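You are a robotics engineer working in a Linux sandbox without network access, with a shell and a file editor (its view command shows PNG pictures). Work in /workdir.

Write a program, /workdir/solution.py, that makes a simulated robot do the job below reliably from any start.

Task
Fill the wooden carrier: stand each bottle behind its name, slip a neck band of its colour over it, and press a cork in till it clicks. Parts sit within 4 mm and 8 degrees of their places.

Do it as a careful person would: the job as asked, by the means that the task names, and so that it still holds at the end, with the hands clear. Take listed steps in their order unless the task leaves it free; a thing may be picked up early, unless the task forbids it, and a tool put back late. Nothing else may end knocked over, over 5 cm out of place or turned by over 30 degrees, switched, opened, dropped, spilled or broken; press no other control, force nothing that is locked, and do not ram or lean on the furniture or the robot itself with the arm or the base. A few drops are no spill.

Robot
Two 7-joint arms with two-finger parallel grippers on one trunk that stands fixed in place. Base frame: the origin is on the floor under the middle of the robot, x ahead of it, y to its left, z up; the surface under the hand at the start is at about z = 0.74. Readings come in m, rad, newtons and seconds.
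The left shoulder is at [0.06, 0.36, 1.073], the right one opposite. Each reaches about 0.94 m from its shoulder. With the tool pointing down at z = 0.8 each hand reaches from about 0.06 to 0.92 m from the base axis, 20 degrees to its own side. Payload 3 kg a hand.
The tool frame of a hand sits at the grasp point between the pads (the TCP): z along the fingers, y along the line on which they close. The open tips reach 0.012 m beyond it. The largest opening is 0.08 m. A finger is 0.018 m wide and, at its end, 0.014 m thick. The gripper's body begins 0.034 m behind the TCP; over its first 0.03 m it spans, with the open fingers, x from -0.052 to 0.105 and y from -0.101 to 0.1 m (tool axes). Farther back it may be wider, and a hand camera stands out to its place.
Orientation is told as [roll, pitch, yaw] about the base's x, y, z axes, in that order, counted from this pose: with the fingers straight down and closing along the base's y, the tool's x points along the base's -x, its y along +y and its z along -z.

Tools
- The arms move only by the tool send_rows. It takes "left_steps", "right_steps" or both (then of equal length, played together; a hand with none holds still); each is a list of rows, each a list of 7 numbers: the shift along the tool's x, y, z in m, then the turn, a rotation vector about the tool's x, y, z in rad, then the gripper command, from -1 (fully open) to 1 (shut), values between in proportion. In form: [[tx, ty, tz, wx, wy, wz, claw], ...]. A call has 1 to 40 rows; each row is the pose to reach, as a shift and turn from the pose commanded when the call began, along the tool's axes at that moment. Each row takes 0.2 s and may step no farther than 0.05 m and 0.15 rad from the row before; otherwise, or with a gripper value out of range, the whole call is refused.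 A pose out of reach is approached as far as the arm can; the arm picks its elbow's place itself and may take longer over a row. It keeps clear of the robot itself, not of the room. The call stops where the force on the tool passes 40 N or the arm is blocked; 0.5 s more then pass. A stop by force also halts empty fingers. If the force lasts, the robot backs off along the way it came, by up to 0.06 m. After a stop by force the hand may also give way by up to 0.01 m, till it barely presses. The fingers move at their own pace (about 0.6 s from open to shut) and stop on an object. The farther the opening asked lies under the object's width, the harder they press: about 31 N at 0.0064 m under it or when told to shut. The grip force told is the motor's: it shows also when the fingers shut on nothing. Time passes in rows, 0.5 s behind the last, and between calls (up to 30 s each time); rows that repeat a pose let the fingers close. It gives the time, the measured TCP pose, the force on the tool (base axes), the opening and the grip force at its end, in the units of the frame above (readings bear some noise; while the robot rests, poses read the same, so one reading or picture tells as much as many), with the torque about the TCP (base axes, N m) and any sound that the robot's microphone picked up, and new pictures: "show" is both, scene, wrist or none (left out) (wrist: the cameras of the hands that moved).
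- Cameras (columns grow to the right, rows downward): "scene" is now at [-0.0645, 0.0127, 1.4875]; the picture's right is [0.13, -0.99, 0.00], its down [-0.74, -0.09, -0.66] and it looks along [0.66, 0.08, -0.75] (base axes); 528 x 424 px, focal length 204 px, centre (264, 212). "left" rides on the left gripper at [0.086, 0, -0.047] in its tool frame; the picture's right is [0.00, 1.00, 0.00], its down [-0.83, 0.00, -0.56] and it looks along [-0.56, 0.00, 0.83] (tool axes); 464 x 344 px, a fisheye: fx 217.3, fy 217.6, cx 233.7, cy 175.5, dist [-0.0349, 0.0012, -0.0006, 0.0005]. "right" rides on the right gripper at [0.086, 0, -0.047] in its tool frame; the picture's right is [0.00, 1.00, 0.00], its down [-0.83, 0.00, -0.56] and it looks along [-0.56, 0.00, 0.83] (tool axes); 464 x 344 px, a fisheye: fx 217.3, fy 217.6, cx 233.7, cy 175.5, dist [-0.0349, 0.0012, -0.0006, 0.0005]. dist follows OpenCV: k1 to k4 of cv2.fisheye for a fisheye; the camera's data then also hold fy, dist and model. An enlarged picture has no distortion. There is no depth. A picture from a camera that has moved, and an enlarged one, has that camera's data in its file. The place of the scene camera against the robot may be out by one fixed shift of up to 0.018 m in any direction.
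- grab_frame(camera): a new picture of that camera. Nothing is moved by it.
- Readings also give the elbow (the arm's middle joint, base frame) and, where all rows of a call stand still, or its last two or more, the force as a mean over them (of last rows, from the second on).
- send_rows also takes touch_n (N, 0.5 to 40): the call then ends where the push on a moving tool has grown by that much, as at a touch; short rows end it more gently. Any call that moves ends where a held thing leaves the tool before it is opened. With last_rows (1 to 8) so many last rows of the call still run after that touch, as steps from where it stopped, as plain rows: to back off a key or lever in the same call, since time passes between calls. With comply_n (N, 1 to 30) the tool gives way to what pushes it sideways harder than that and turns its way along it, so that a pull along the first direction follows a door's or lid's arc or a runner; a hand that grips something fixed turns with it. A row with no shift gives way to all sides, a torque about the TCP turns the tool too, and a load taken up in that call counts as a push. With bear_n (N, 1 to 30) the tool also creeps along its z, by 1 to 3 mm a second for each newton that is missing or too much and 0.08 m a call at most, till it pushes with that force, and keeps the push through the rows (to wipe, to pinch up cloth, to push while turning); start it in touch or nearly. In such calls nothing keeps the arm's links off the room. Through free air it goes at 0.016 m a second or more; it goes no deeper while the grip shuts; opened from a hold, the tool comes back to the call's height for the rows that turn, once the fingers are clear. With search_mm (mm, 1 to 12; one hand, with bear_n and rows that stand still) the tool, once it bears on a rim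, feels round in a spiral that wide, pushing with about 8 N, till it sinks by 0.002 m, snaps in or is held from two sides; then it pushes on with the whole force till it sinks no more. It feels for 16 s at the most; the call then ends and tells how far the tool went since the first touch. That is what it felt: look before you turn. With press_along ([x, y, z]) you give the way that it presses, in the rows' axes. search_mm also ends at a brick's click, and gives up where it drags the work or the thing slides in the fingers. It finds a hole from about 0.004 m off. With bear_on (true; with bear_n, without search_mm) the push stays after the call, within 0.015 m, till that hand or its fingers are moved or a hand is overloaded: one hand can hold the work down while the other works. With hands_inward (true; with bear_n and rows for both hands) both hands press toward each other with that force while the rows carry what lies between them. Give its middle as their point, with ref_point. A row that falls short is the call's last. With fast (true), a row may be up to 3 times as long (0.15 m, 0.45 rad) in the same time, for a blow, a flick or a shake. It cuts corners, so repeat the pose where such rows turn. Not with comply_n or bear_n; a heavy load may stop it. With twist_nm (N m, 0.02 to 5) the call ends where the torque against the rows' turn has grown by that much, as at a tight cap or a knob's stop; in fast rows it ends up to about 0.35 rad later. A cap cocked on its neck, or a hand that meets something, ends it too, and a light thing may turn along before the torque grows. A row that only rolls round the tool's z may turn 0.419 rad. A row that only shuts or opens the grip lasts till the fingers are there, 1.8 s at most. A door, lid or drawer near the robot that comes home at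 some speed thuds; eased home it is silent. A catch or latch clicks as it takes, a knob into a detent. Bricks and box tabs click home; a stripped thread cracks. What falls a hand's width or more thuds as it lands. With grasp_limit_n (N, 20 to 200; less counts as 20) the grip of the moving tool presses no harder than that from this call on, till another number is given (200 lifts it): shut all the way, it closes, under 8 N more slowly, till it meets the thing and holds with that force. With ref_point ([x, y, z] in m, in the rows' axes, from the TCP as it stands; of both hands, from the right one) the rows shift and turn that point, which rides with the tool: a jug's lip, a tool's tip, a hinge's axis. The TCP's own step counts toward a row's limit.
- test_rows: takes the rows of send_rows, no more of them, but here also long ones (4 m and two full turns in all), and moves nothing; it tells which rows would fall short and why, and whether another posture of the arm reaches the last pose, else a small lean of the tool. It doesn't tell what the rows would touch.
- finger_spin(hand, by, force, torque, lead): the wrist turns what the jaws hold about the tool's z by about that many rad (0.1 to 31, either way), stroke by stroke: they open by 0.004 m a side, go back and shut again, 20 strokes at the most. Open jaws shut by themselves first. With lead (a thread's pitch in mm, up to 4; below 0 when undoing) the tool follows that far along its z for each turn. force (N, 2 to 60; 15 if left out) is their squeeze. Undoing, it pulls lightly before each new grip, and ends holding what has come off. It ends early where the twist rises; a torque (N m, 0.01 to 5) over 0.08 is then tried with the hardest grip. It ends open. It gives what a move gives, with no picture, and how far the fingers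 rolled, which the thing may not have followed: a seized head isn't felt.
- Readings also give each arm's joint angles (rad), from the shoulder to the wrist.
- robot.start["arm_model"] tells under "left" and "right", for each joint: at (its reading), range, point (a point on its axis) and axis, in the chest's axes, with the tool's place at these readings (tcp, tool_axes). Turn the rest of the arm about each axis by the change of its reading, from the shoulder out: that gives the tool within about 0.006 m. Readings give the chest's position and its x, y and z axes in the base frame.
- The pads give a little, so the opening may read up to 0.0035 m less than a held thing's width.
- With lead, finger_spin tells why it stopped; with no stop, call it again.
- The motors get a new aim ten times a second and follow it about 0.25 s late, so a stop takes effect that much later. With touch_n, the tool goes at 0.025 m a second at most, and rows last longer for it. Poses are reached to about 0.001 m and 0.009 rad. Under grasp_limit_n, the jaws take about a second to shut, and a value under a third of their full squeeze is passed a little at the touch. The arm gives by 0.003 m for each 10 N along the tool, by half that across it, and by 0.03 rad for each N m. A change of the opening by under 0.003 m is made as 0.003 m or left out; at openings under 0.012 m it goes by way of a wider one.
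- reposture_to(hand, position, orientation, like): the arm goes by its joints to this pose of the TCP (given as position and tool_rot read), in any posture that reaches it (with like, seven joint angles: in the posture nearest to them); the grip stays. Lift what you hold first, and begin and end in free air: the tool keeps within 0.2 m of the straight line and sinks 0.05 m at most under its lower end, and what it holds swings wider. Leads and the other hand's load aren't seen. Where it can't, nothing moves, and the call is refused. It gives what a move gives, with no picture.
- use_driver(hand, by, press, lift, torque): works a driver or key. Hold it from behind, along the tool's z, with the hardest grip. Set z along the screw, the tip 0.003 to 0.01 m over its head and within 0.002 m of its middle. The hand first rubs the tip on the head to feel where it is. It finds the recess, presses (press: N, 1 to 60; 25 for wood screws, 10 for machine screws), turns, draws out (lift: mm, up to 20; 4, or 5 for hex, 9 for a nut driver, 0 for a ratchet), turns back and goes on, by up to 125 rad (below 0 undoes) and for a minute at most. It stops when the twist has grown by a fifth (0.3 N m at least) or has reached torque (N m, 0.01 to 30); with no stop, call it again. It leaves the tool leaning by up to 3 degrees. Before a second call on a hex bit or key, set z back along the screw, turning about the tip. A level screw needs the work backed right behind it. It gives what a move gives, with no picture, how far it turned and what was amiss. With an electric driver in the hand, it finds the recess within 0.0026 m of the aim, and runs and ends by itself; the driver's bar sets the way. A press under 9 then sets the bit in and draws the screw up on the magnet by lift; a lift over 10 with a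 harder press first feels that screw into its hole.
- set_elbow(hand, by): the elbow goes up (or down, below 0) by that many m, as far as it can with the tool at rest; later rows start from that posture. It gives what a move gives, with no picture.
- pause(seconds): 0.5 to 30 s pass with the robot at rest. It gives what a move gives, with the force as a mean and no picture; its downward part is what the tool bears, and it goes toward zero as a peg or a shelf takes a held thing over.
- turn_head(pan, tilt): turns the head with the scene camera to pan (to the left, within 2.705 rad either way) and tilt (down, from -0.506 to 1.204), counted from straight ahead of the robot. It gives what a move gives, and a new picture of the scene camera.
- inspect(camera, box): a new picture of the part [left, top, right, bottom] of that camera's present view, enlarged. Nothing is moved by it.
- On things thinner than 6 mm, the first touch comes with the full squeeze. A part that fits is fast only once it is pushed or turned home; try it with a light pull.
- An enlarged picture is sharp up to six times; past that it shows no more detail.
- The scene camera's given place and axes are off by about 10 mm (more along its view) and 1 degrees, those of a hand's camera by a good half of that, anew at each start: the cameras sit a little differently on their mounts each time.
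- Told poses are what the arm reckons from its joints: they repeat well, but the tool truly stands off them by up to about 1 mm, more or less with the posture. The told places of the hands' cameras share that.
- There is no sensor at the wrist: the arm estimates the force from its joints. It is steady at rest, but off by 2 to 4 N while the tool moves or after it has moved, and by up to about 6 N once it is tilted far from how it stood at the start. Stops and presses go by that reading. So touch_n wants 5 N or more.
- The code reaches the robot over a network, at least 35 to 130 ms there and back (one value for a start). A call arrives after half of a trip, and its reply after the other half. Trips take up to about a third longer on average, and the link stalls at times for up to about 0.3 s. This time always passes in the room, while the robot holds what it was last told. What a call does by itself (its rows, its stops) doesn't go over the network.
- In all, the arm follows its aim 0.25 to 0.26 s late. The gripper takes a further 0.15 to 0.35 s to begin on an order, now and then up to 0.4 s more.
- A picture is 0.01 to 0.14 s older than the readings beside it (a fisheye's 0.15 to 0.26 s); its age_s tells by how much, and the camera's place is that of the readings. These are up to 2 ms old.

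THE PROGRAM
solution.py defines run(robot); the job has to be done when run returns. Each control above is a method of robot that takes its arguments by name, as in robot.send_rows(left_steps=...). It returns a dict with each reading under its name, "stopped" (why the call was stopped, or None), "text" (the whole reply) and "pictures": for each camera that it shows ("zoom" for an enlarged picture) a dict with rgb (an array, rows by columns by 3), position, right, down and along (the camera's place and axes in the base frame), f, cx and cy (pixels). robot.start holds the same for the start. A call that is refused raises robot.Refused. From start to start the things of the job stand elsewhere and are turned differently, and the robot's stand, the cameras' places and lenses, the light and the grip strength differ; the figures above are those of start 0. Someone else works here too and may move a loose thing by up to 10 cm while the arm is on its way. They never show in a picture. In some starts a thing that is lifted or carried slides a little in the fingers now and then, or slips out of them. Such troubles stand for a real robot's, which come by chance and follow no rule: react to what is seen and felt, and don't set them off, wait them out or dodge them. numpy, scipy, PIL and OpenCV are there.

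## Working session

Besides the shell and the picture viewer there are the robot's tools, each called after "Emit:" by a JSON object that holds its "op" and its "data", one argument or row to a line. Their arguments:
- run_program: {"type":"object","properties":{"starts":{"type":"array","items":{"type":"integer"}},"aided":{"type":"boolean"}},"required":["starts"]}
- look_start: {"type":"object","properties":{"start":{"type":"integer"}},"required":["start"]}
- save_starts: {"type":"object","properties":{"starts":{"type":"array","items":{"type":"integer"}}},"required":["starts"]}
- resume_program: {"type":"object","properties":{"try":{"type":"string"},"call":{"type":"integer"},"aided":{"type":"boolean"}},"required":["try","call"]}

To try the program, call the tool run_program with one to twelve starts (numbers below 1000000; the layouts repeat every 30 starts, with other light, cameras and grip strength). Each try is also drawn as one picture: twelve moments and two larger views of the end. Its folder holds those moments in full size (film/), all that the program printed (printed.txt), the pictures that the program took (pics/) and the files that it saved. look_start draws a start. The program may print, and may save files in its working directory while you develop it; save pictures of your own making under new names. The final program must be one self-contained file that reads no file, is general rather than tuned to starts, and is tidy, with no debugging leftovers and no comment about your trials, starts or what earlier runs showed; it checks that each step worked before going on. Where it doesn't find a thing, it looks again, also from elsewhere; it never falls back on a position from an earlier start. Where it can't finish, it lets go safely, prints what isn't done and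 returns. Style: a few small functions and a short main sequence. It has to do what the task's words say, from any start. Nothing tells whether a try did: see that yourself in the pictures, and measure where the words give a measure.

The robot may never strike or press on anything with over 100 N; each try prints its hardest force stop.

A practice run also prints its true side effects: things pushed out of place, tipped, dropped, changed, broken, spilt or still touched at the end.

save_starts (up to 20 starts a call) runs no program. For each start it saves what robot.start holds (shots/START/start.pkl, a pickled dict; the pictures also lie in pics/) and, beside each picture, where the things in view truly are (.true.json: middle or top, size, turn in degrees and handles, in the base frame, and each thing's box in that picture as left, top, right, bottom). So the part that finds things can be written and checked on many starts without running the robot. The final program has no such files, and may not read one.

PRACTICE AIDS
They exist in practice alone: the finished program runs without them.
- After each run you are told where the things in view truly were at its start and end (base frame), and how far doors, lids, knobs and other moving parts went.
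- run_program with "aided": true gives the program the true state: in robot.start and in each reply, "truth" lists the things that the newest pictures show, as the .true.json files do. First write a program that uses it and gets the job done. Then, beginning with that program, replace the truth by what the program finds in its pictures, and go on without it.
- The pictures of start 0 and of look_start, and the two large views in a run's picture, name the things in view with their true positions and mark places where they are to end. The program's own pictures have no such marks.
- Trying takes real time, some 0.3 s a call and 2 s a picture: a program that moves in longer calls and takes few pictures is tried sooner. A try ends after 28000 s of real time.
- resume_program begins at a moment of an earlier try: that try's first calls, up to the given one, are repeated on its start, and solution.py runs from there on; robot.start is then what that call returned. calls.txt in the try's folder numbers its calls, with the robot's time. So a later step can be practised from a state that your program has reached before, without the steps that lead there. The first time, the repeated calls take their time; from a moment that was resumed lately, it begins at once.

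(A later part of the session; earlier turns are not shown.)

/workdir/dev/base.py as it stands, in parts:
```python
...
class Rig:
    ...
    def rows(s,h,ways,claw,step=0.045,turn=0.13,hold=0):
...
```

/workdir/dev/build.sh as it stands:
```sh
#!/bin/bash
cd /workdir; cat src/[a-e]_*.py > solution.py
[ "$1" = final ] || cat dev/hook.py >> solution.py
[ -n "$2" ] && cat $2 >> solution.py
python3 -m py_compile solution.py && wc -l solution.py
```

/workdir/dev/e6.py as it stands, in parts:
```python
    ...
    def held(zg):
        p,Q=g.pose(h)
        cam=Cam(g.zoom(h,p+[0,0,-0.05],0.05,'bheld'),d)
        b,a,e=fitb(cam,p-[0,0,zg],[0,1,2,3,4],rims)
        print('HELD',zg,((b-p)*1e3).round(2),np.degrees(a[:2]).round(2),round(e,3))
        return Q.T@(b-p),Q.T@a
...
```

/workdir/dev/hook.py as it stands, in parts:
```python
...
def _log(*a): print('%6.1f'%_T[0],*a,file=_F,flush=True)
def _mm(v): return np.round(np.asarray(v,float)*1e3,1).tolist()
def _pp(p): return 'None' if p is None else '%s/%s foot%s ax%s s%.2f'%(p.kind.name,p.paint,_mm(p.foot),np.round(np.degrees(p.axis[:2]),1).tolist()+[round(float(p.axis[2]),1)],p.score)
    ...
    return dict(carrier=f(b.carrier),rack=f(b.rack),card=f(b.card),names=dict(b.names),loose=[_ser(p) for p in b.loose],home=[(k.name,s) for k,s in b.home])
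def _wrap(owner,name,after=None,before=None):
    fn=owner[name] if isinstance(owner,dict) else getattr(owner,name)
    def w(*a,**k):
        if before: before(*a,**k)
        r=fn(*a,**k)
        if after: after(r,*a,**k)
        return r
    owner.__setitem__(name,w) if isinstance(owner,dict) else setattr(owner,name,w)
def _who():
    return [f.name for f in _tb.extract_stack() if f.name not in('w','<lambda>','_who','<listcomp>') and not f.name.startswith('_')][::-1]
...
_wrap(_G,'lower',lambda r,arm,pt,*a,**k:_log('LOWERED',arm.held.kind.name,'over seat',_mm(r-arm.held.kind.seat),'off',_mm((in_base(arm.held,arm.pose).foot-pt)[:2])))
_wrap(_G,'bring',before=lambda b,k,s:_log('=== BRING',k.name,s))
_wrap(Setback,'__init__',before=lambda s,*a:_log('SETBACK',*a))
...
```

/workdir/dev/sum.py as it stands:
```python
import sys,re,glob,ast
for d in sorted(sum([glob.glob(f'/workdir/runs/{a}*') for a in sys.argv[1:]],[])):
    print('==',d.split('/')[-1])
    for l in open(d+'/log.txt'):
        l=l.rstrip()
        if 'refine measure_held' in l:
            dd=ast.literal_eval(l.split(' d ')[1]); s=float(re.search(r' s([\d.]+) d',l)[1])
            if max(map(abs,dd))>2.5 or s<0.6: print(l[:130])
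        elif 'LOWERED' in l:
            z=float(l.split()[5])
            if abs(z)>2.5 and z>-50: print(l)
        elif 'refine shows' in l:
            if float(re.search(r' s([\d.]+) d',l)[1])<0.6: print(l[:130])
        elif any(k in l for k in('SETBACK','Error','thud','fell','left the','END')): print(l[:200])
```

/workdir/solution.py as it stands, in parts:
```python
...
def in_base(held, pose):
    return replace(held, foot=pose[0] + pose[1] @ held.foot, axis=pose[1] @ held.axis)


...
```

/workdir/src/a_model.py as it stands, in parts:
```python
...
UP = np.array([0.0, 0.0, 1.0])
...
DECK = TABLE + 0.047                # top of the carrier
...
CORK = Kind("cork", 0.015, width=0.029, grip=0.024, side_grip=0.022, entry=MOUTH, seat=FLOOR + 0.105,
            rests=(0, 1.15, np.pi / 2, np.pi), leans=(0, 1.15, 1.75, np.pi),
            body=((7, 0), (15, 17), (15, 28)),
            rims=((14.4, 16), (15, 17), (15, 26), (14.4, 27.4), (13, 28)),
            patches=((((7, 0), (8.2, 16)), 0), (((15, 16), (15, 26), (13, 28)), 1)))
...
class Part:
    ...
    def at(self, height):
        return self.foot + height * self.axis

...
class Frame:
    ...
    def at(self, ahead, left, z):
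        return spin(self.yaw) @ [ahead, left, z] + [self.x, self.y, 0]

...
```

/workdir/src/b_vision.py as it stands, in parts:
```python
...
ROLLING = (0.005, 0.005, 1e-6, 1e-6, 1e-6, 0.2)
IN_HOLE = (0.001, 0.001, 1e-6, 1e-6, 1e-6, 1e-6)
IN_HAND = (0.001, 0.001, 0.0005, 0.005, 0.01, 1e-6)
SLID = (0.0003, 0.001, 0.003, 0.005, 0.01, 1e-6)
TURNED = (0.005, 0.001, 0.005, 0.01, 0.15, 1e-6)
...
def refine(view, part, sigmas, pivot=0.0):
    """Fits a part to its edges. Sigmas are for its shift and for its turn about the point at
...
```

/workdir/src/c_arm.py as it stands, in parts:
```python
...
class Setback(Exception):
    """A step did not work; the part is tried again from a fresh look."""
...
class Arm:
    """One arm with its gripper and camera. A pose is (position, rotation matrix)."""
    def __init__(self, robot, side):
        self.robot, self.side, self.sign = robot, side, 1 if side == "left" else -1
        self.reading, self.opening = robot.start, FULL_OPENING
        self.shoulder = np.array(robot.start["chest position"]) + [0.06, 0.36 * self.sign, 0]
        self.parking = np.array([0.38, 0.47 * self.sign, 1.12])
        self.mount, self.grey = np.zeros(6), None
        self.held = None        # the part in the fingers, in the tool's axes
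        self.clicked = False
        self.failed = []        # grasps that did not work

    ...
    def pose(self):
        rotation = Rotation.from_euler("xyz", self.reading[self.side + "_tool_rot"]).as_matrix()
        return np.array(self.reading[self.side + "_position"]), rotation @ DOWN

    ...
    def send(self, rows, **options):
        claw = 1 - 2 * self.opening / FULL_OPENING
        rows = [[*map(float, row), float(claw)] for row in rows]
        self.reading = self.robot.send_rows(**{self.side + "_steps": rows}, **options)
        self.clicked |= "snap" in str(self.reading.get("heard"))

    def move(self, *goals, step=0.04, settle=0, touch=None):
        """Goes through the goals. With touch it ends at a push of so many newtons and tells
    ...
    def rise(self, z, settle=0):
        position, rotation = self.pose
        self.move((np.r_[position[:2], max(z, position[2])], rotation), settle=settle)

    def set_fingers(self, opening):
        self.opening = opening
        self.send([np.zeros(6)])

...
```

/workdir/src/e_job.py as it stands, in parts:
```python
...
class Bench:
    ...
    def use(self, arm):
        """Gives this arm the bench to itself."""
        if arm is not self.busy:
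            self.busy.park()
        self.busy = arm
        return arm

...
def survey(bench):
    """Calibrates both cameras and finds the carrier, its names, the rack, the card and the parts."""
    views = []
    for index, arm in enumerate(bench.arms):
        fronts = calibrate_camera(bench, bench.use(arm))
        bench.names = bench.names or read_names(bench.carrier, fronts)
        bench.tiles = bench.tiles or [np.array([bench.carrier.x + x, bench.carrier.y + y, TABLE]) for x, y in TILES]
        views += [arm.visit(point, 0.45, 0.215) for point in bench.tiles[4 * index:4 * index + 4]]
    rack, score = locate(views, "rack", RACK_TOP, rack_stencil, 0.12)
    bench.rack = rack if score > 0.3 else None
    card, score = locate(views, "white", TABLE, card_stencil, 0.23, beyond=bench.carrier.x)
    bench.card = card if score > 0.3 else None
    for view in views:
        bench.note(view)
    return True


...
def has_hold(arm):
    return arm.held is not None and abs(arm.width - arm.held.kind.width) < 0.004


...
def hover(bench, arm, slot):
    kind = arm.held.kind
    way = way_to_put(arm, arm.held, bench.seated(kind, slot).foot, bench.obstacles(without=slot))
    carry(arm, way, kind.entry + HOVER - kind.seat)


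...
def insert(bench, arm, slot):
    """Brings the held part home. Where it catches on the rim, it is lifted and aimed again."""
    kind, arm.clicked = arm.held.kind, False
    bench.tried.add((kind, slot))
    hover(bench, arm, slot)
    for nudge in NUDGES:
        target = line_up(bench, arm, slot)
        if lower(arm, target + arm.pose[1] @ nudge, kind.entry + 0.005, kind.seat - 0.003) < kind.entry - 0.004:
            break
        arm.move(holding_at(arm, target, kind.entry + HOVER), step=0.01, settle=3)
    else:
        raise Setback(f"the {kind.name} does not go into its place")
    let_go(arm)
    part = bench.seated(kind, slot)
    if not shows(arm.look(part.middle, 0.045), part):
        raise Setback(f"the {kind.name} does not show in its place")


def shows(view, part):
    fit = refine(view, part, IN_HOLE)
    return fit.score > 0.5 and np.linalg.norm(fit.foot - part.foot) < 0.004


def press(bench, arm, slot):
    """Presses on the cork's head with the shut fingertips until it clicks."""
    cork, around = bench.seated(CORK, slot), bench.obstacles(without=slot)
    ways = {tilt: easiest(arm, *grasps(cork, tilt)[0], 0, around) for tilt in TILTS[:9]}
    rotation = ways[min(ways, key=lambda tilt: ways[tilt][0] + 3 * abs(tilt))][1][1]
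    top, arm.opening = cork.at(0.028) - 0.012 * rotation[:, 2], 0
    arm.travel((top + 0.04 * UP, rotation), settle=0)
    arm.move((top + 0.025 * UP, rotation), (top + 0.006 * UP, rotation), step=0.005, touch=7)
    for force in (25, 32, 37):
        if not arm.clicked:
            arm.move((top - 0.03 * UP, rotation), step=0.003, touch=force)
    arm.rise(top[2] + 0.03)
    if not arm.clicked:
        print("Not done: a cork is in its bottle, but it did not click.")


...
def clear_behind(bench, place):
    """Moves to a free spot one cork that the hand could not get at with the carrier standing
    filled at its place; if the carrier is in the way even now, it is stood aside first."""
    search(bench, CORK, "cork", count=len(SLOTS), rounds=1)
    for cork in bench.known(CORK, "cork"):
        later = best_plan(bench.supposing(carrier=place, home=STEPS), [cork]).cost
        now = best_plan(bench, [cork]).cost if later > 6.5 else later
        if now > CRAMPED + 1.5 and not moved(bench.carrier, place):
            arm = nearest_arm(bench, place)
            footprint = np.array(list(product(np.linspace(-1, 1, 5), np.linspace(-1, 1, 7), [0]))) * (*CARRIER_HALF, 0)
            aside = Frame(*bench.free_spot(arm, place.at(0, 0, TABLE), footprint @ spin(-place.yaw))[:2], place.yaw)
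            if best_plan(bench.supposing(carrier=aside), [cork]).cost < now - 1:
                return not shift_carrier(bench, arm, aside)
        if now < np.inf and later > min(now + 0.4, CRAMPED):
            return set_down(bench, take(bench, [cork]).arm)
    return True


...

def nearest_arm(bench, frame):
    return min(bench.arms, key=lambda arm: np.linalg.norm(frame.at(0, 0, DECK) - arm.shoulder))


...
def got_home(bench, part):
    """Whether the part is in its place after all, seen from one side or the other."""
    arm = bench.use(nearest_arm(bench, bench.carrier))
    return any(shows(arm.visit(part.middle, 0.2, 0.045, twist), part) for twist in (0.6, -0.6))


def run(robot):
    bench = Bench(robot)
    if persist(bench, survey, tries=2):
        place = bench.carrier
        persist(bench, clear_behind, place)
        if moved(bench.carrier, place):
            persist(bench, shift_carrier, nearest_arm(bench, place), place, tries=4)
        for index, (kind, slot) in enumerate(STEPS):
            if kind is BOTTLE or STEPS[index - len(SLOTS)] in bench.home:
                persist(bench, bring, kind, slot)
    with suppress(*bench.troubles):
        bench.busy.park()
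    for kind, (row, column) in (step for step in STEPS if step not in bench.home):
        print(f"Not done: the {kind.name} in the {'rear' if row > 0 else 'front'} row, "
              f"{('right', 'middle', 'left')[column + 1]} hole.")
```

```bash
cd /workdir; cat > dev/ed.py <<'E'
def edit(p,*pairs):
    p='/workdir/'+p; s=open(p).read()
    for a,b in pairs:
        assert s.count(a)==1,(p,a,s.count(a))
        s=s.replace(a,b)
    open(p,'w').write(s)
E
cd dev; python3 - <<'E'
from ed import edit
edit('src/c_arm.py',('''        self.clicked = False
''',''),('''        self.clicked |= "snap" in str(self.reading.get("heard"))
''',''))
edit('src/b_vision.py',('IN_HOLE = (0.001, 0.001, 1e-6, 1e-6, 1e-6, 1e-6)\n','IN_HOLE = (0.001, 0.001, 1e-6, 1e-6, 1e-6, 1e-6)\nON_NECK = (0.001, 0.001, 0.002, 1e-6, 1e-6, 1e-6)\n'))
edit('src/e_job.py',
('kind, arm.clicked = arm.held.kind, False','kind = arm.held.kind'),
('''    fit = refine(view, part, IN_HOLE)
    return fit.score > 0.5 and np.linalg.norm(fit.foot - part.foot) < 0.004
''','''    fit = refine(view, part, ON_NECK if part.kind is CORK else IN_HOLE)
    return fit.score > 0.5 and np.linalg.norm(fit.foot - part.foot) < 0.006
'''),
('''    rotation = ways[min(ways, key=lambda tilt: ways[tilt][0] + 3 * abs(tilt))][1][1]
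    top, arm.opening = cork.at(0.028) - 0.012 * rotation[:, 2], 0
''','''    cost, pose = ways[min(ways, key=lambda tilt: ways[tilt][0] + 3 * abs(tilt))]
    if cost == np.inf:
        raise Setback("there is no room to press the cork")
    rotation, arm.opening = pose[1], 0
    top = cork.at(0.028) - 0.012 * rotation[:, 2]
'''),
('''        if not arm.clicked:
            arm.move((top - 0.03 * UP, rotation), step=0.003, touch=force)
    arm.rise(top[2] + 0.03)
    if not arm.clicked:
        print("Not done: a cork is in its bottle, but it did not click.")
''','''        arm.move((top - 0.03 * UP, rotation), step=0.003, touch=force)
        if "snap" in str(arm.reading.get("heard")):
            return arm.rise(top[2] + 0.03)
    raise Setback("the cork does not click")
'''),
('bench.card = card if score > 0.3','bench.card = card if score > 0.2'),
('arm = bench.use(nearest_arm(bench, bench.carrier))','arm = bench.use(nearest_arm(bench, part.foot))'),
('''def nearest_arm(bench, frame):
    return min(bench.arms, key=lambda arm: np.linalg.norm(frame.at(0, 0, DECK) - arm.shoulder))
''','''def nearest_arm(bench, point):
    return min(bench.arms, key=lambda arm: np.linalg.norm(point - arm.shoulder))
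'''),
('arm = nearest_arm(bench, place)','arm = nearest_arm(bench, place.at(0, 0, DECK))'),
('nearest_arm(bench, place), place','nearest_arm(bench, place.at(0, 0, DECK)), place'),
)
E
cat > _drop.py <<'E'
_send=Arm.send; _D={'n':0,'at':None}
def _dropping(arm,rows,**k):
    if _D['at'] is None:
        rng=np.random.default_rng(int(abs(arm.robot.start['left_position'][0]*1e4+arm.robot.start['right_position'][1]*1e5))+_SEED)
        _D['at']=sorted(int(rng.uniform(a,b)) for a,b in _SPANS)
    if arm.held is None or arm.opening or len(rows)<2 or not has_hold(arm): return _send(arm,rows,**k)
    if not _D['at'] or _D['n']+len(rows)<=_D['at'][0]:
        _D['n']+=len(rows); return _send(arm,rows,**k)
    m=max(_D['at'].pop(0)-_D['n'],1); _D['n']+=m
    _send(arm,rows[:m],**k)
    if arm.reading['stopped']: return
    arm.set_fingers(arm.held.kind.opening); arm.set_fingers(0)
    _log('DROP',arm.held.kind.name,_mm(arm.pose[0])); print('DROP',arm.held.kind.name,np.round(arm.pose[0],2))
    arm.reading['stopped']='emulated slip'
Arm.send=_dropping
_SEED=0; _SPANS=((0,200),(200,400),(420,520),(520,620))
E
cd ..; dev/build.sh dev
```

```text
1273 solution.py
```

Emit:
{"op": "run_program", "data": {
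  "starts": [34,39,75]
}}

```text
start 34: the program ran to its end; ended at 73 s after 38 calls; force stops 0; side effects: none; picture: runs/023_start34/film.png
truly, at the start (base frame, m): wooden carrier middle [0.695, 0.15, 0.767], turned -90.0 degrees; cherry cordial bottle middle [0.706, 0.423, 0.8], turned -86.0 degrees; neck band middle [0.562, -0.024, 0.748], turned -117.0 degrees; cherry cordial bottle middle [0.618, 0.316, 0.8], turned -111.0 degrees; neck band middle [0.551, 0.202, 0.748], turned -113.0 degrees; quince cordial bottle middle [0.812, 0.404, 0.8], turned -78.0 degrees; neck band middle [0.565, 0.121, 0.748], turned -21.0 degrees; quince cordial bottle middle [0.697, 0.316, 0.8], turned -99.0 degrees; neck band middle [0.567, -0.124, 0.748], turned -148.0 degrees; mint cordial bottle middle [0.578, 0.43, 0.8], turned -70.0 degrees; neck band middle [0.475, 0.226, 0.748], turned -120.0 degrees; mint cordial bottle middle [0.823, 0.329, 0.8], turned -100.0 degrees; neck band middle [0.575, 0.038, 0.748], turned -90.0 degrees; cork stopper middle [0.844, 0.133, 0.754], turned 16.0 degrees; cork stopper middle [0.833, 0.211, 0.754], turned 117.0 degrees; cork stopper middle [0.618, -0.031, 0.754], turned -78.0 degrees
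truly, at the end (base frame, m): wooden carrier middle [0.695, 0.15, 0.767], turned -90.0 degrees; cherry cordial bottle middle [0.706, 0.423, 0.8], turned -86.0 degrees; neck band middle [0.562, -0.024, 0.748], turned -117.0 degrees; cherry cordial bottle middle [0.618, 0.316, 0.8], turned -111.0 degrees; neck band middle [0.551, 0.202, 0.748], turned -113.0 degrees; quince cordial bottle middle [0.812, 0.404, 0.8], turned -78.0 degrees; neck band middle [0.565, 0.121, 0.748], turned -21.0 degrees; quince cordial bottle middle [0.697, 0.316, 0.8], turned -99.0 degrees; neck band middle [0.567, -0.124, 0.748], turned -148.0 degrees; mint cordial bottle middle [0.578, 0.43, 0.8], turned -70.0 degrees; neck band middle [0.475, 0.226, 0.748], turned -120.0 degrees; mint cordial bottle middle [0.823, 0.329, 0.8], turned -100.0 degrees; neck band middle [0.575, 0.038, 0.748], turned -90.0 degrees; cork stopper middle [0.844, 0.133, 0.754], turned 16.0 degrees; cork stopper middle [0.833, 0.211, 0.754], turned 117.0 degrees; cork stopper middle [0.618, -0.031, 0.754], turned -78.0 degrees
CRASH TypeError: <lambda>() got an unexpected keyword argument 'beyond'

start 39: the program ran to its end; ended at 73 s after 38 calls; force stops 0; side effects: none; picture: runs/023_start39/film.png
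truly, at the start (base frame, m): wooden carrier middle [0.647, 0.087, 0.767], turned -88.0 degrees; cherry cordial bottle middle [0.652, 0.342, 0.8], turned 8.0 degrees; neck band middle [0.479, -0.053, 0.748], turned -107.0 degrees; cherry cordial bottle middle [0.552, 0.268, 0.8], turned -106.0 degrees; neck band middle [0.518, 0.138, 0.748], turned -93.0 degrees; quince cordial bottle middle [0.776, 0.357, 0.8], turned -101.0 degrees; neck band middle [0.505, 0.073, 0.748], turned -119.0 degrees; quince cordial bottle middle [0.626, 0.265, 0.8], turned -101.0 degrees; neck band middle [0.544, -0.108, 0.748], turned -69.0 degrees; mint cordial bottle middle [0.466, 0.272, 0.8], turned -86.0 degrees; neck band middle [0.498, 0.194, 0.748], turned -86.0 degrees; mint cordial bottle middle [0.717, 0.255, 0.8], turned -78.0 degrees; neck band middle [0.476, 0.014, 0.748], turned -101.0 degrees; cork stopper middle [0.398, 0.048, 0.754], turned 24.0 degrees; cork stopper middle [0.766, 0.048, 0.754], turned -67.0 degrees; cork stopper middle [0.458, -0.144, 0.754], turned -161.0 degrees
truly, at the end (base frame, m): wooden carrier middle [0.647, 0.087, 0.767], turned -88.0 degrees; cherry cordial bottle middle [0.652, 0.342, 0.8], turned 8.0 degrees; neck band middle [0.479, -0.053, 0.748], turned -107.0 degrees; cherry cordial bottle middle [0.552, 0.268, 0.8], turned -106.0 degrees; neck band middle [0.518, 0.138, 0.748], turned -93.0 degrees; quince cordial bottle middle [0.776, 0.357, 0.8], turned -101.0 degrees; neck band middle [0.505, 0.073, 0.748], turned -119.0 degrees; quince cordial bottle middle [0.626, 0.265, 0.8], turned -101.0 degrees; neck band middle [0.544, -0.108, 0.748], turned -69.0 degrees; mint cordial bottle middle [0.466, 0.272, 0.8], turned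 -86.0 degrees; neck band middle [0.498, 0.194, 0.748], turned -86.0 degrees; mint cordial bottle middle [0.717, 0.255, 0.8], turned -78.0 degrees; neck band middle [0.476, 0.014, 0.748], turned -101.0 degrees; cork stopper middle [0.398, 0.048, 0.754], turned 24.0 degrees; cork stopper middle [0.766, 0.048, 0.754], turned -67.0 degrees; cork stopper middle [0.458, -0.144, 0.754], turned -161.0 degrees
CRASH TypeError: <lambda>() got an unexpected keyword argument 'beyond'

start 75: the program ran to its end; ended at 72 s after 38 calls; force stops 0; side effects: none; picture: runs/023_start75/film.png
truly, at the start (base frame, m): wooden carrier middle [0.654, 0.098, 0.767], turned -88.0 degrees; cherry cordial bottle middle [0.649, 0.392, 0.8], turned -80.0 degrees; neck band middle [0.436, 0.044, 0.748], turned -68.0 degrees; cherry cordial bottle middle [0.573, 0.269, 0.8], turned 16.0 degrees; neck band middle [0.496, 0.144, 0.748], turned -86.0 degrees; quince cordial bottle middle [0.718, 0.391, 0.8], turned -103.0 degrees; neck band middle [0.528, 0.086, 0.748], turned -87.0 degrees; quince cordial bottle middle [0.659, 0.287, 0.8], turned -89.0 degrees; neck band middle [0.444, -0.056, 0.748], turned 53.0 degrees; mint cordial bottle middle [0.553, 0.357, 0.8], turned -63.0 degrees; neck band middle [0.512, 0.22, 0.748], turned -92.0 degrees; mint cordial bottle middle [0.722, 0.275, 0.8], turned -101.0 degrees; neck band middle [0.523, 0.011, 0.748], turned -80.0 degrees; cork stopper middle [0.553, -0.303, 0.754], turned 98.0 degrees; cork stopper middle [0.758, -0.105, 0.754], turned 104.0 degrees; cork stopper middle [0.858, -0.122, 0.754], turned -167.0 degrees
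truly, at the end (base frame, m): wooden carrier middle [0.654, 0.098, 0.767], turned -88.0 degrees; cherry cordial bottle middle [0.649, 0.392, 0.8], turned -80.0 degrees; neck band middle [0.436, 0.044, 0.748], turned -68.0 degrees; cherry cordial bottle middle [0.573, 0.269, 0.8], turned 16.0 degrees; neck band middle [0.496, 0.144, 0.748], turned -86.0 degrees; quince cordial bottle middle [0.718, 0.391, 0.8], turned -103.0 degrees; neck band middle [0.528, 0.086, 0.748], turned -87.0 degrees; quince cordial bottle middle [0.659, 0.287, 0.8], turned -89.0 degrees; neck band middle [0.444, -0.056, 0.748], turned 53.0 degrees; mint cordial bottle middle [0.553, 0.357, 0.8], turned -63.0 degrees; neck band middle [0.512, 0.22, 0.748], turned -92.0 degrees; mint cordial bottle middle [0.722, 0.275, 0.8], turned -101.0 degrees; neck band middle [0.523, 0.011, 0.748], turned -80.0 degrees; cork stopper middle [0.553, -0.303, 0.754], turned 98.0 degrees; cork stopper middle [0.758, -0.105, 0.754], turned 104.0 degrees; cork stopper middle [0.858, -0.122, 0.754], turned -167.0 degrees
CRASH TypeError: <lambda>() got an unexpected keyword argument 'beyond'
```

```bash
cd /workdir/dev; python3 - <<'E'
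from ed import edit
edit('dev/hook.py',('''        if before: before(*a,**k)
        r=fn(*a,**k)
        if after: after(r,*a,**k)
''','''        if before: _safe(before,*a)
        r=fn(*a,**k)
        if after: _safe(after,r,*a)
'''),
('def _wrap(','''def _safe(f,*a):
    try: f(*a)
    except Exception as e: _log('HOOKERR',repr(e))
def _wrap('''),
("_wrap(_G,'bring',","_wrap(_G,'way_to_rest',lambda r,arm,held,*a:_who()[0]=='set_down' and _log('rest cost %.1f'%r[0],_pp(held),r[1] and _pp(in_base(held,r[1]))))\n_wrap(_G,'bring',"))
E
cd ..; dev/build.sh dev; pip list 2>/dev/null | grep -i -E "flake|lint|ruff"; python3 - <<'E'
import ast,builtins
src=open('/workdir/solution.py').read(); t=ast.parse(src)
d={n.id for n in ast.walk(t) if isinstance(n,ast.Name) and isinstance(n.ctx,ast.Store)}|{n.name for n in ast.walk(t) if isinstance(n,(ast.FunctionDef,ast.ClassDef,ast.ExceptHandler))}|{a.arg for a in ast.walk(t) if isinstance(a,ast.arg)}|{(a.asname or a.name) for a in ast.walk(t) if isinstance(a,ast.alias)}|set(dir(builtins))
print({n.id for n in ast.walk(t) if isinstance(n,ast.Name)}-d)
E
```

```text
1277 solution.py
set()
```

Emit:
{"op": "run_program", "data": {
  "starts": [34,39,75]
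}}

```text
start 34: the program ran to its end; ended at 645 s after 365 calls; force stops 0; side effects: none; picture: runs/024_start34/film.png
truly, at the start (base frame, m): wooden carrier middle [0.695, 0.15, 0.767], turned -90.0 degrees; cherry cordial bottle middle [0.706, 0.423, 0.8], turned -86.0 degrees; neck band middle [0.562, -0.024, 0.748], turned -117.0 degrees; cherry cordial bottle middle [0.618, 0.316, 0.8], turned -111.0 degrees; neck band middle [0.551, 0.202, 0.748], turned -113.0 degrees; quince cordial bottle middle [0.812, 0.404, 0.8], turned -78.0 degrees; neck band middle [0.565, 0.121, 0.748], turned -21.0 degrees; quince cordial bottle middle [0.697, 0.316, 0.8], turned -99.0 degrees; neck band middle [0.567, -0.124, 0.748], turned -148.0 degrees; mint cordial bottle middle [0.578, 0.43, 0.8], turned -70.0 degrees; neck band middle [0.475, 0.226, 0.748], turned -120.0 degrees; mint cordial bottle middle [0.823, 0.329, 0.8], turned -100.0 degrees; neck band middle [0.575, 0.038, 0.748], turned -90.0 degrees; cork stopper middle [0.844, 0.133, 0.754], turned 16.0 degrees; cork stopper middle [0.833, 0.211, 0.754], turned 117.0 degrees; cork stopper middle [0.618, -0.031, 0.754], turned -78.0 degrees
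truly, at the end (base frame, m): wooden carrier middle [0.695, 0.15, 0.767], turned -90.0 degrees; cherry cordial bottle middle [0.729, 0.217, 0.811], turned -101.0 degrees; neck band middle [0.662, 0.218, 0.847], turned -147.0 degrees; cherry cordial bottle middle [0.662, 0.217, 0.811], turned -126.0 degrees; neck band middle [0.73, 0.216, 0.847], turned -135.0 degrees; quince cordial bottle middle [0.73, 0.149, 0.811], turned -101.0 degrees; neck band middle [0.662, 0.149, 0.847], turned -48.0 degrees; quince cordial bottle middle [0.661, 0.15, 0.811], turned -114.0 degrees; neck band middle [0.73, 0.149, 0.847], turned -141.0 degrees; mint cordial bottle middle [0.729, 0.083, 0.811], turned -99.0 degrees; neck band middle [0.731, 0.084, 0.847], turned -157.0 degrees; mint cordial bottle middle [0.661, 0.082, 0.811], turned -122.0 degrees; neck band middle [0.662, 0.083, 0.847], turned -157.0 degrees; cork stopper middle [0.729, 0.083, 0.87], turned -174.0 degrees; cork stopper middle [0.661, 0.082, 0.87], turned 117.0 degrees; cork stopper middle [0.662, 0.217, 0.87], turned -107.0 degrees

start 39: the program ran to its end; ended at 725 s after 378 calls; force stops 0; side effects: none; picture: runs/024_start39/film.png
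truly, at the start (base frame, m): wooden carrier middle [0.647, 0.087, 0.767], turned -88.0 degrees; cherry cordial bottle middle [0.652, 0.342, 0.8], turned 8.0 degrees; neck band middle [0.479, -0.053, 0.748], turned -107.0 degrees; cherry cordial bottle middle [0.552, 0.268, 0.8], turned -106.0 degrees; neck band middle [0.518, 0.138, 0.748], turned -93.0 degrees; quince cordial bottle middle [0.776, 0.357, 0.8], turned -101.0 degrees; neck band middle [0.505, 0.073, 0.748], turned -119.0 degrees; quince cordial bottle middle [0.626, 0.265, 0.8], turned -101.0 degrees; neck band middle [0.544, -0.108, 0.748], turned -69.0 degrees; mint cordial bottle middle [0.466, 0.272, 0.8], turned -86.0 degrees; neck band middle [0.498, 0.194, 0.748], turned -86.0 degrees; mint cordial bottle middle [0.717, 0.255, 0.8], turned -78.0 degrees; neck band middle [0.476, 0.014, 0.748], turned -101.0 degrees; cork stopper middle [0.398, 0.048, 0.754], turned 24.0 degrees; cork stopper middle [0.766, 0.048, 0.754], turned -67.0 degrees; cork stopper middle [0.458, -0.144, 0.754], turned -161.0 degrees
truly, at the end (base frame, m): wooden carrier middle [0.647, 0.087, 0.767], turned -88.0 degrees; cherry cordial bottle middle [0.679, 0.156, 0.811], turned -14.0 degrees; neck band middle [0.679, 0.156, 0.847], turned -99.0 degrees; cherry cordial bottle middle [0.611, 0.155, 0.811], turned -121.0 degrees; neck band middle [0.611, 0.155, 0.847], turned -123.0 degrees; quince cordial bottle middle [0.682, 0.088, 0.811], turned -123.0 degrees; neck band middle [0.613, 0.087, 0.847], turned 180.0 degrees; quince cordial bottle middle [0.613, 0.086, 0.811], turned -123.0 degrees; neck band middle [0.682, 0.088, 0.847], turned -114.0 degrees; mint cordial bottle middle [0.616, 0.018, 0.811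], turned -102.0 degrees; neck band middle [0.684, 0.021, 0.847], turned -94.0 degrees; mint cordial bottle middle [0.683, 0.021, 0.811], turned -101.0 degrees; neck band middle [0.616, 0.018, 0.847], turned -139.0 degrees; cork stopper middle [0.682, 0.088, 0.87], turned 31.0 degrees; cork stopper middle [0.679, 0.156, 0.87], turned 75.0 degrees; cork stopper middle [0.683, 0.021, 0.87], turned -139.0 degrees
Setback: stopped in row 10 (left hand): the held thing left the tool; the commanded pose is now the measured one

start 75: the program ran to its end; ended at 530 s after 299 calls; force stops 0; side effects: none; picture: runs/024_start75/film.png
truly, at the start (base frame, m): wooden carrier middle [0.654, 0.098, 0.767], turned -88.0 degrees; cherry cordial bottle middle [0.649, 0.392, 0.8], turned -80.0 degrees; neck band middle [0.436, 0.044, 0.748], turned -68.0 degrees; cherry cordial bottle middle [0.573, 0.269, 0.8], turned 16.0 degrees; neck band middle [0.496, 0.144, 0.748], turned -86.0 degrees; quince cordial bottle middle [0.718, 0.391, 0.8], turned -103.0 degrees; neck band middle [0.528, 0.086, 0.748], turned -87.0 degrees; quince cordial bottle middle [0.659, 0.287, 0.8], turned -89.0 degrees; neck band middle [0.444, -0.056, 0.748], turned 53.0 degrees; mint cordial bottle middle [0.553, 0.357, 0.8], turned -63.0 degrees; neck band middle [0.512, 0.22, 0.748], turned -92.0 degrees; mint cordial bottle middle [0.722, 0.275, 0.8], turned -101.0 degrees; neck band middle [0.523, 0.011, 0.748], turned -80.0 degrees; cork stopper middle [0.553, -0.303, 0.754], turned 98.0 degrees; cork stopper middle [0.758, -0.105, 0.754], turned 104.0 degrees; cork stopper middle [0.858, -0.122, 0.754], turned -167.0 degrees
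truly, at the end (base frame, m): wooden carrier middle [0.654, 0.098, 0.767], turned -88.0 degrees; cherry cordial bottle middle [0.619, 0.166, 0.811], turned -102.0 degrees; neck band middle [0.688, 0.167, 0.847], turned -69.0 degrees; cherry cordial bottle middle [0.687, 0.167, 0.811], turned 1.0 degrees; neck band middle [0.62, 0.165, 0.847], turned -93.0 degrees; quince cordial bottle middle [0.621, 0.098, 0.811], turned -133.0 degrees; neck band middle [0.622, 0.099, 0.847], turned -118.0 degrees; quince cordial bottle middle [0.689, 0.1, 0.811], turned -104.0 degrees; neck band middle [0.689, 0.1, 0.847], turned 60.0 degrees; mint cordial bottle middle [0.69, 0.031, 0.811], turned -93.0 degrees; neck band middle [0.691, 0.031, 0.847], turned -114.0 degrees; mint cordial bottle middle [0.623, 0.03, 0.811], turned -138.0 degrees; neck band middle [0.623, 0.028, 0.847], turned -125.0 degrees; cork stopper middle [0.687, 0.167, 0.87], turned 127.0 degrees; cork stopper middle [0.621, 0.098, 0.87], turned 149.0 degrees; cork stopper middle [0.619, 0.166, 0.87], turned -144.0 degrees
```

```bash
cd /workdir; python3 dev/sum.py 024 | cut -c1-160; grep -h HOOKERR runs/024*/log.txt | head -3; grep -B7 -A75 "SETBACK" runs/024_start39/log.txt | grep -v -E "look [0-9]|track|set_fingers" | cut -c1-170; sed -n '/ 10[5-9]\.[0-9] plan/,/ 13[0-9]\.[0-9] /p' runs/024_start34/log.txt | grep -v plan | cut -c1-150 | head -20
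```

```text
== 024_start34
 462.2 LOWERED cork over seat 14.3 off [0.1, 0.1]
 466.0 LOWERED cork over seat 14.5 off [0.4, 0.1]
 469.9 LOWERED cork over seat 14.9 off [0.8, -0.5]
 473.8 LOWERED cork over seat 14.5 off [0.9, 0.0]
 479.1 LOWERED cork over seat 14.8 off [0.8, -0.4]
 644.6 END cpu 38.6
== 024_start39
 258.6 refine measure_held band/green foot[0.2, -0.1, 20.1] ax[-0.0, 0.2, -1.0] s1.00 d [-0.0, -0.0, 3.7]
 446.9  #247 l carry 18 [612.2, 257.6, 935.8] tw-6 tl-0 F [-1.7, -0.9, 0.4] w 0.0 stopped in row 10 (left hand): the held thing left the tool; the commanded pos
 446.9 SETBACK stopped in row 10 (left hand): the held thing left the tool; the commanded pose is now the measured one
 454.8 refine shows cork/cork foot[679.9, 155.6, 856.0] ax[-0.0, 0.0, 1.0] s0.01 d [-0.0, 0.0, -0.0]
 458.8 refine shows cork/cork foot[679.9, 155.7, 855.9] ax[0.0, 0.0, 1.0] s0.04 d [0.0, 0.1, -0.1]
 724.9 END cpu 52.9
== 024_start75
 530.2 END cpu 24.8
 436.6 plan (0.5, 1) cost 0.11 left cork/cork foot[529.6, 381.1, 740.0] ax[0.0, 0.0, 1.0] s0.97 tw-3 tl-0 True
 440.0  #243 l take 13 [529.4, 380.2, 803.9] tw-3 tl-0 F [0.2, -2.2, 1.0] w 0.0451 
 440.0 seen cork/cork foot[529.4, 380.9, 740.0] ax[0.0, 0.0, 1.0] s0.97 d [-0.1, -0.1, -0.0]
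 442.7  #245 l take 10 [529.6, 381.1, 764.4] tw-3 tl-0 F [-0.3, -2.1, 0.6] w 0.0451 
 446.9  #247 l carry 18 [612.2, 257.6, 935.8] tw-6 tl-0 F [-1.7, -0.9, 0.4] w 0.0 stopped in row 10 (left hand): the held thing left the tool; the commanded pose is now t
 446.9 SETBACK stopped in row 10 (left hand): the held thing left the tool; the commanded pose is now the measured one
 448.6  #249 l rise 1 [612.3, 257.9, 956.3] tw-6 tl0 F [0.4, -1.4, -0.6] w 0.016 
 451.4  #250 l visit 11 [475.8, 282.3, 1023.8] tw-0 tl-0 F [1.0, -2.4, -1.2] w 0.016 
 451.4 === BRING cork (0.5, 1)
 454.8  #252 l visit 13 [654.9, 148.8, 997.7] tw36 tl-0 F [0.2, -2.3, -0.9] w 0.016 
 454.8 refine shows cork/cork foot[679.9, 155.6, 856.0] ax[-0.0, 0.0, 1.0] s0.01 d [-0.0, 0.0, -0.0]
 458.8  #254 l visit 17 [664.4, 177.1, 997.5] tw-36 tl0 F [0.2, -1.7, 1.2] w 0.016 
 458.8 refine shows cork/cork foot[679.9, 155.7, 855.9] ax[0.0, 0.0, 1.0] s0.04 d [0.0, 0.1, -0.1]
 458.8 plan (0.5, 1) cost 1.22 left cork/cork foot[765.6, 47.9, 740.0] ax[-0.0, -0.0, 1.0] s0.67 tw-141 tl-0 True
 464.8  #256 l visit 23 [812.2, 72.2, 969.1] tw-144 tl-4 F [0.1, -0.1, 1.7] w 0.0449 
 464.8 plan (0.5, 1) cost 1.21 left cork/cork foot[766.6, 47.1, 740.0] ax[-0.0, -0.0, 1.0] s0.96 tw-149 tl-0 True
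 468.0  #258 l take 12 [766.5, 46.9, 804.0] tw-149 tl-0 F [0.7, -1.6, 0.4] w 0.0449 
 468.0 seen cork/cork foot[766.6, 47.4, 740.0] ax[-0.0, -0.0, 1.0] s0.94 d [0.0, 0.3, -0.0]
 470.9  #260 l take 11 [766.9, 48.2, 763.7] tw-149 tl0 F [0.2, -1.0, -0.1] w 0.0449 
 479.4  #262 l carry 31 [679.2, 155.1, 913.5] tw-12 tl0 F [-2.0, -3.0, -0.7] w 0.0283 
 479.4 refine line_up bottle/red foot[679.5, 155.3, 751.0] ax[-0.0, -0.0, 1.0] s0.62 d [-0.1, -0.0, -0.0]
 479.4 refine measure_held cork/cork foot[-1.6, 0.5, 23.2] ax[-0.2, -0.0, -1.0] s1.00 d [-1.3, 0.5, -0.5]
 482.3  #265 l lower 9 [678.3, 154.9, 880.6] tw-12 tl0 F [-0.2, 0.7, 0.4] w 0.0281 TOUCH
 482.3 LOWERED cork over seat 1.4 off [0.5, -0.8]
 485.0  #267 l rise 5 [678.0, 155.6, 920.2] tw-12 tl0 F [-0.2, -0.8, 0.3] w 0.0451 
 485.0 refine shows cork/cork foot[679.8, 155.1, 856.2] ax[0.0, -0.0, 1.0] s1.00 d [0.2, -0.3, 0.2]
 487.2  #269 l press 7 [679.8, 155.8, 936.3] tw3 tl0 F [-0.2, -2.1, -0.2] w 0.0 
 489.6  #270 l press 9 [680.0, 154.7, 901.7] tw4 tl-0 F [-0.3, -2.0, 1.1] w 0.0 
 491.7  #271 l press 12 [680.0, 154.7, 896.1] tw4 tl0 F [0.1, -0.6, 1.5] w 0.0 TOUCH heard: snap
 492.7  #272 l rise 1 [679.0, 154.8, 926.2] tw3 tl0 F [0.7, -2.5, 0.7] w 0.0 
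 492.7 === BRING cork (-0.5, -1)
 492.7 plan (-0.5, -1) cost 0.73 right cork/cork foot[677.9, -312.9, 740.0] ax[0.0, 0.0, 1.0] s0.88 tw3 tl-0 True
 496.6  #273 l park 16 [380.8, 470.0, 1120.3] tw-19 tl-0 F [1.4, -1.3, -0.2] w 0.0 
 500.6  #274 r visit 15 [613.1, -321.2, 970.3] tw4 tl-4 F [-0.7, -1.4, 0.4] w 0.0449 
 500.6 plan (-0.5, -1) cost 0.03 right cork/cork foot[678.2, -313.1, 740.0] ax[0.0, 0.0, 1.0] s0.97 tw3 tl-0 True
 503.8  #276 r take 12 [677.1, -312.9, 803.3] tw3 tl-0 F [-0.3, -0.2, -0.6] w 0.0449 
 503.8 seen cork/cork foot[677.9, -313.0, 740.0] ax[0.0, 0.0, 1.0] s0.97 d [-0.3, 0.1, -0.0]
 506.5  #278 r take 10 [678.0, -312.9, 764.1] tw3 tl0 F [0.1, 0.9, 1.4] w 0.0449 
 512.8  #280 r carry 20 [615.8, 17.8, 913.1] tw3 tl-0 F [-0.2, -0.2, -0.4] w 0.0281 
 512.8 refine line_up bottle/green foot[614.8, 19.0, 751.0] ax[0.0, -0.0, 1.0] s0.68 d [0.2, -0.1, 0.0]
 512.8 refine measure_held cork/cork foot[-0.3, 0.1, 24.1] ax[-0.3, 0.1, -1.0] s0.99 d [-0.5, 0.2, -0.0]
 515.7  #283 r lower 9 [615.0, 18.0, 881.1] tw3 tl1 F [0.7, -0.5, 0.3] w 0.0281 TOUCH
 515.7 LOWERED cork over seat 1.0 off [0.5, -0.5]
 518.4  #285 r rise 5 [614.7, 18.4, 920.3] tw3 tl1 F [0.1, -1.0, 0.4] w 0.0451 
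 518.4 refine shows cork/cork foot[615.1, 19.5, 856.3] ax[0.0, 0.0, 1.0] s1.00 d [0.5, 0.4, 0.3]
 520.2  #287 r press 5 [615.2, 19.2, 937.0] tw3 tl-0 F [0.9, 0.0, -0.7] w 0.0 
 522.6  #288 r press 9 [614.2, 19.3, 901.6] tw3 tl-0 F [0.6, 0.2, 0.5] w 0.0 
 524.8  #289 r press 12 [615.8, 19.3, 896.6] tw3 tl-0 F [-1.1, 0.1, 0.0] w 0.0 TOUCH heard: snap
 525.5  #290 r rise 1 [614.6, 18.8, 925.6] tw3 tl0 F [0.5, -0.3, 0.0] w 0.0 
 525.5 === BRING cork (-0.5, 0)
 525.5 plan (-0.5, 0) cost 6.50 right cork/cork foot[590.5, -188.8, 746.7] ax[-52.3, -1.0, 0.4] s0.93 tw-17 tl18 False
 529.5  #291 r visit 13 [503.3, -190.0, 964.1] tw-20 tl-5 F [0.1, 0.1, -0.2] w 0.0451 
 534.1  #293 r visit 19 [566.2, -255.2, 963.9] tw75 tl-4 F [0.2, -1.0, 0.1] w 0.0451 
 534.1 plan (-0.5, 0) cost 6.50 right cork/cork foot[589.7, -188.3, 746.7] ax[-52.3, -1.9, 0.4] s0.96 tw-16 tl18 False
 540.4  #295 r take 25 [570.2, -189.6, 796.1] tw-16 tl18 F [0.1, 0.1, 0.4] w 0.0451 
 540.4 seen cork/cork foot[590.1, -188.2, 746.7] ax[-52.3, -1.9, 0.4] s0.91 d [0.4, 0.1, -0.0]
 543.1  #297 r take 10 [569.7, -189.3, 757.3] tw-16 tl18 F [2.6, 0.0, 0.9] w 0.0451 
```

```bash
cd /workdir; sed -n '/^ 59[0-9]\.[0-9] ===/,$p;' runs/024_start39/log.txt | grep -E "===|plan|rest|seen|measure_held|set_down" | cut -c1-190 | tail -24; echo; sed -n '/^ 44[0-9]\.[0-9] ===/,/^ 49[0-9]\.[0-9] ===/p' runs/024_start34/log.txt | grep -v -E "look [0-9]|set_fingers" | cut -c1-150; grep calib runs/024_start34/log.txt | grep -v look
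```

```text
 444.2 === BRING cork (0.5, -1)
 444.2 plan (0.5, -1) cost 0.00 left cork/cork foot[460.0, 50.3, 740.0] ax[0.0, 0.0, 1.0] s0.97 tw0 tl-0 True
 448.0  #237 l visit 15 [407.8, 89.9, 969.8] tw1 tl-4 F [-1.0, 1.8, -0.5] w 0.0449 
 448.0 plan (0.5, -1) cost 0.00 left cork/cork foot[459.6, 50.5, 740.0] ax[0.0, -0.0, 1.0] s0.96 tw0 tl-0 True
 451.3  #239 l take 12 [458.9, 50.1, 804.4] tw0 tl-0 F [0.3, 1.3, -0.3] w 0.0449 
 451.3 seen cork/cork foot[459.6, 50.0, 740.0] ax[0.0, -0.0, 1.0] s0.97 d [-0.0, -0.5, -0.0]
 454.1  #241 l take 11 [459.6, 50.4, 763.8] tw0 tl-0 F [-2.0, 1.3, 1.3] w 0.0449 
 459.9  #243 l carry 18 [728.0, 81.5, 914.5] tw0 tl0 F [-1.1, 0.6, 2.0] w 0.0282 
 459.9 track [0.6, 0.4, 4.2] 0.69
 459.9 refine line_up bottle/green foot[729.5, 82.1, 751.0] ax[0.0, 0.0, 1.0] s0.69 d [0.2, 0.1, 0.0]
 459.9 refine measure_held cork/cork foot[-0.3, -0.2, 23.7] ax[0.1, -0.1, -1.0] s0.81 d [-0.0, -0.2, -0.1]
 462.2  #246 l lower 9 [729.6, 82.5, 894.0] tw0 tl-0 F [-2.1, 1.1, -0.5] w 0.0282 TOUCH
 462.2 LOWERED cork over seat 14.3 off [0.1, 0.1]
 463.8  #247 l insert 5 [729.1, 82.4, 913.2] tw0 tl0 F [-2.0, 0.7, 0.3] w 0.0282 
 463.8 track [0.1, 0.1, 1.9] 0.68
 463.8 refine line_up bottle/green foot[729.6, 82.2, 751.0] ax[0.0, 0.0, 1.0] s0.73 d [0.1, 0.1, 0.0]
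 463.8 refine measure_held cork/cork foot[-0.9, -0.1, 23.5] ax[0.1, -0.1, -1.0] s0.87 d [-0.6, 0.1, -0.2]
 466.0  #250 l lower 9 [729.4, 82.9, 894.0] tw0 tl-0 F [-1.7, 2.1, 0.9] w 0.0282 TOUCH
 466.0 LOWERED cork over seat 14.5 off [0.4, 0.1]
 467.6  #251 l insert 5 [728.3, 82.9, 912.8] tw0 tl-0 F [0.0, 1.4, -0.1] w 0.0282 
 467.6 track [-0.2, 0.1, 1.5] 0.72
 467.6 refine line_up bottle/green foot[729.5, 82.4, 751.0] ax[0.0, 0.0, 1.0] s0.73 d [0.1, 0.1, 0.0]
 467.6 refine measure_held cork/cork foot[-1.2, -0.2, 23.4] ax[0.1, -0.1, -1.0] s0.79 d [-0.3, -0.0, -0.1]
 469.9  #254 l lower 9 [727.5, 83.3, 894.3] tw0 tl-0 F [-1.6, 0.0, -0.7] w 0.0282 TOUCH
 469.9 LOWERED cork over seat 14.9 off [0.8, -0.5]
 471.4  #255 l insert 5 [727.2, 82.8, 912.6] tw0 tl-0 F [-1.2, 2.1, 0.3] w 0.0282 
 471.4 track [0.0, -0.2, 0.4] 0.7
 471.4 refine line_up bottle/green foot[729.5, 82.2, 751.0] ax[0.0, 0.0, 1.0] s0.75 d [0.0, 0.0, -0.0]
 471.4 refine measure_held cork/cork foot[-1.4, -0.2, 23.3] ax[0.1, -0.1, -1.0] s0.73 d [-0.2, -0.1, -0.1]
 473.8  #258 l lower 9 [730.9, 82.3, 893.8] tw0 tl0 F [-2.8, 1.4, 0.2] w 0.0282 TOUCH
 473.8 LOWERED cork over seat 14.5 off [0.9, 0.0]
 475.3  #259 l insert 5 [728.6, 83.2, 912.4] tw0 tl-0 F [-1.0, 1.3, 1.1] w 0.0282 
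 475.3 track [-0.1, 0.2, 0.4] 0.71
 475.3 refine line_up bottle/green foot[729.4, 82.4, 751.0] ax[0.0, 0.0, 1.0] s0.73 d [0.1, 0.1, 0.0]
 475.3 refine measure_held cork/cork foot[0.7, -0.1, 23.5] ax[-3.5, -0.2, -1.0] s0.90 d [2.1, 0.1, 0.2]
 477.0  #262 l line_up 4 [727.8, 83.1, 913.5] tw0 tl3 F [-2.7, 1.0, -0.3] w 0.0282 
 477.0 track [0.0, -0.1, -0.0] 0.72
 477.0 refine line_up bottle/green foot[729.4, 82.4, 751.0] ax[0.0, 0.0, 1.0] s0.73 d [0.0, 0.1, 0.0]
 477.0 refine measure_held cork/cork foot[0.7, -0.3, 23.4] ax[-3.5, -0.2, -1.0] s0.87 d [-0.1, -0.2, -0.0]
 479.1  #265 l lower 9 [730.3, 84.4, 894.2] tw0 tl4 F [-1.3, 1.7, -0.4] w 0.0282 TOUCH
 479.1 LOWERED cork over seat 14.8 off [0.8, -0.4]
 480.7  #266 l insert 5 [728.5, 83.0, 912.9] tw0 tl3 F [-1.2, 0.9, -0.1] w 0.0282 
 480.7 track [0.2, -0.1, 0.6] 0.69
 480.7 refine line_up bottle/green foot[729.7, 82.3, 751.0] ax[0.0, 0.0, 1.0] s0.69 d [0.1, 0.1, 0.0]
 480.7 refine measure_held cork/cork foot[0.4, -0.4, 23.3] ax[-3.6, -0.2, -1.0] s0.84 d [-0.2, -0.1, -0.1]
 483.4  #269 l lower 9 [728.3, 80.7, 881.6] tw0 tl4 F [-1.3, -0.3, -0.4] w 0.0282 TOUCH
 483.4 LOWERED cork over seat 2.3 off [0.2, -0.6]
 486.1  #271 l rise 5 [728.2, 81.3, 923.1] tw0 tl4 F [-1.7, 1.1, 0.2] w 0.0452 
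 486.1 refine shows cork/cork foot[729.8, 83.1, 856.5] ax[-0.0, 0.0, 1.0] s1.00 d [0.2, 1.0, 0.5]
 487.9  #273 l press 5 [729.7, 82.3, 935.7] tw-0 tl0 F [-1.4, 2.0, 0.3] w 0.0 
 490.0  #274 l press 8 [729.6, 81.7, 903.2] tw0 tl-0 F [-1.4, 2.3, 2.8] w 0.0 
 492.3  #275 l press 13 [730.4, 81.8, 897.1] tw0 tl-0 F [-1.4, 1.3, 1.4] w 0.0 TOUCH heard: snap
 493.1  #276 l rise 1 [730.0, 81.7, 925.2] tw0 tl-0 F [-2.4, 0.5, -0.8] w 0.0 
 493.1 === BRING cork (0.5, 0)
  22.3 calib [4.0, -3.0, 3.7, 0.6, 0.3, -0.7] [694.9, 150.3, -0.7] 0.95
  59.3 calib [5.0, -3.0, 11.2, -0.9, -6.7, -3.2] [694.6, 149.8, 4.0] 0.9
```

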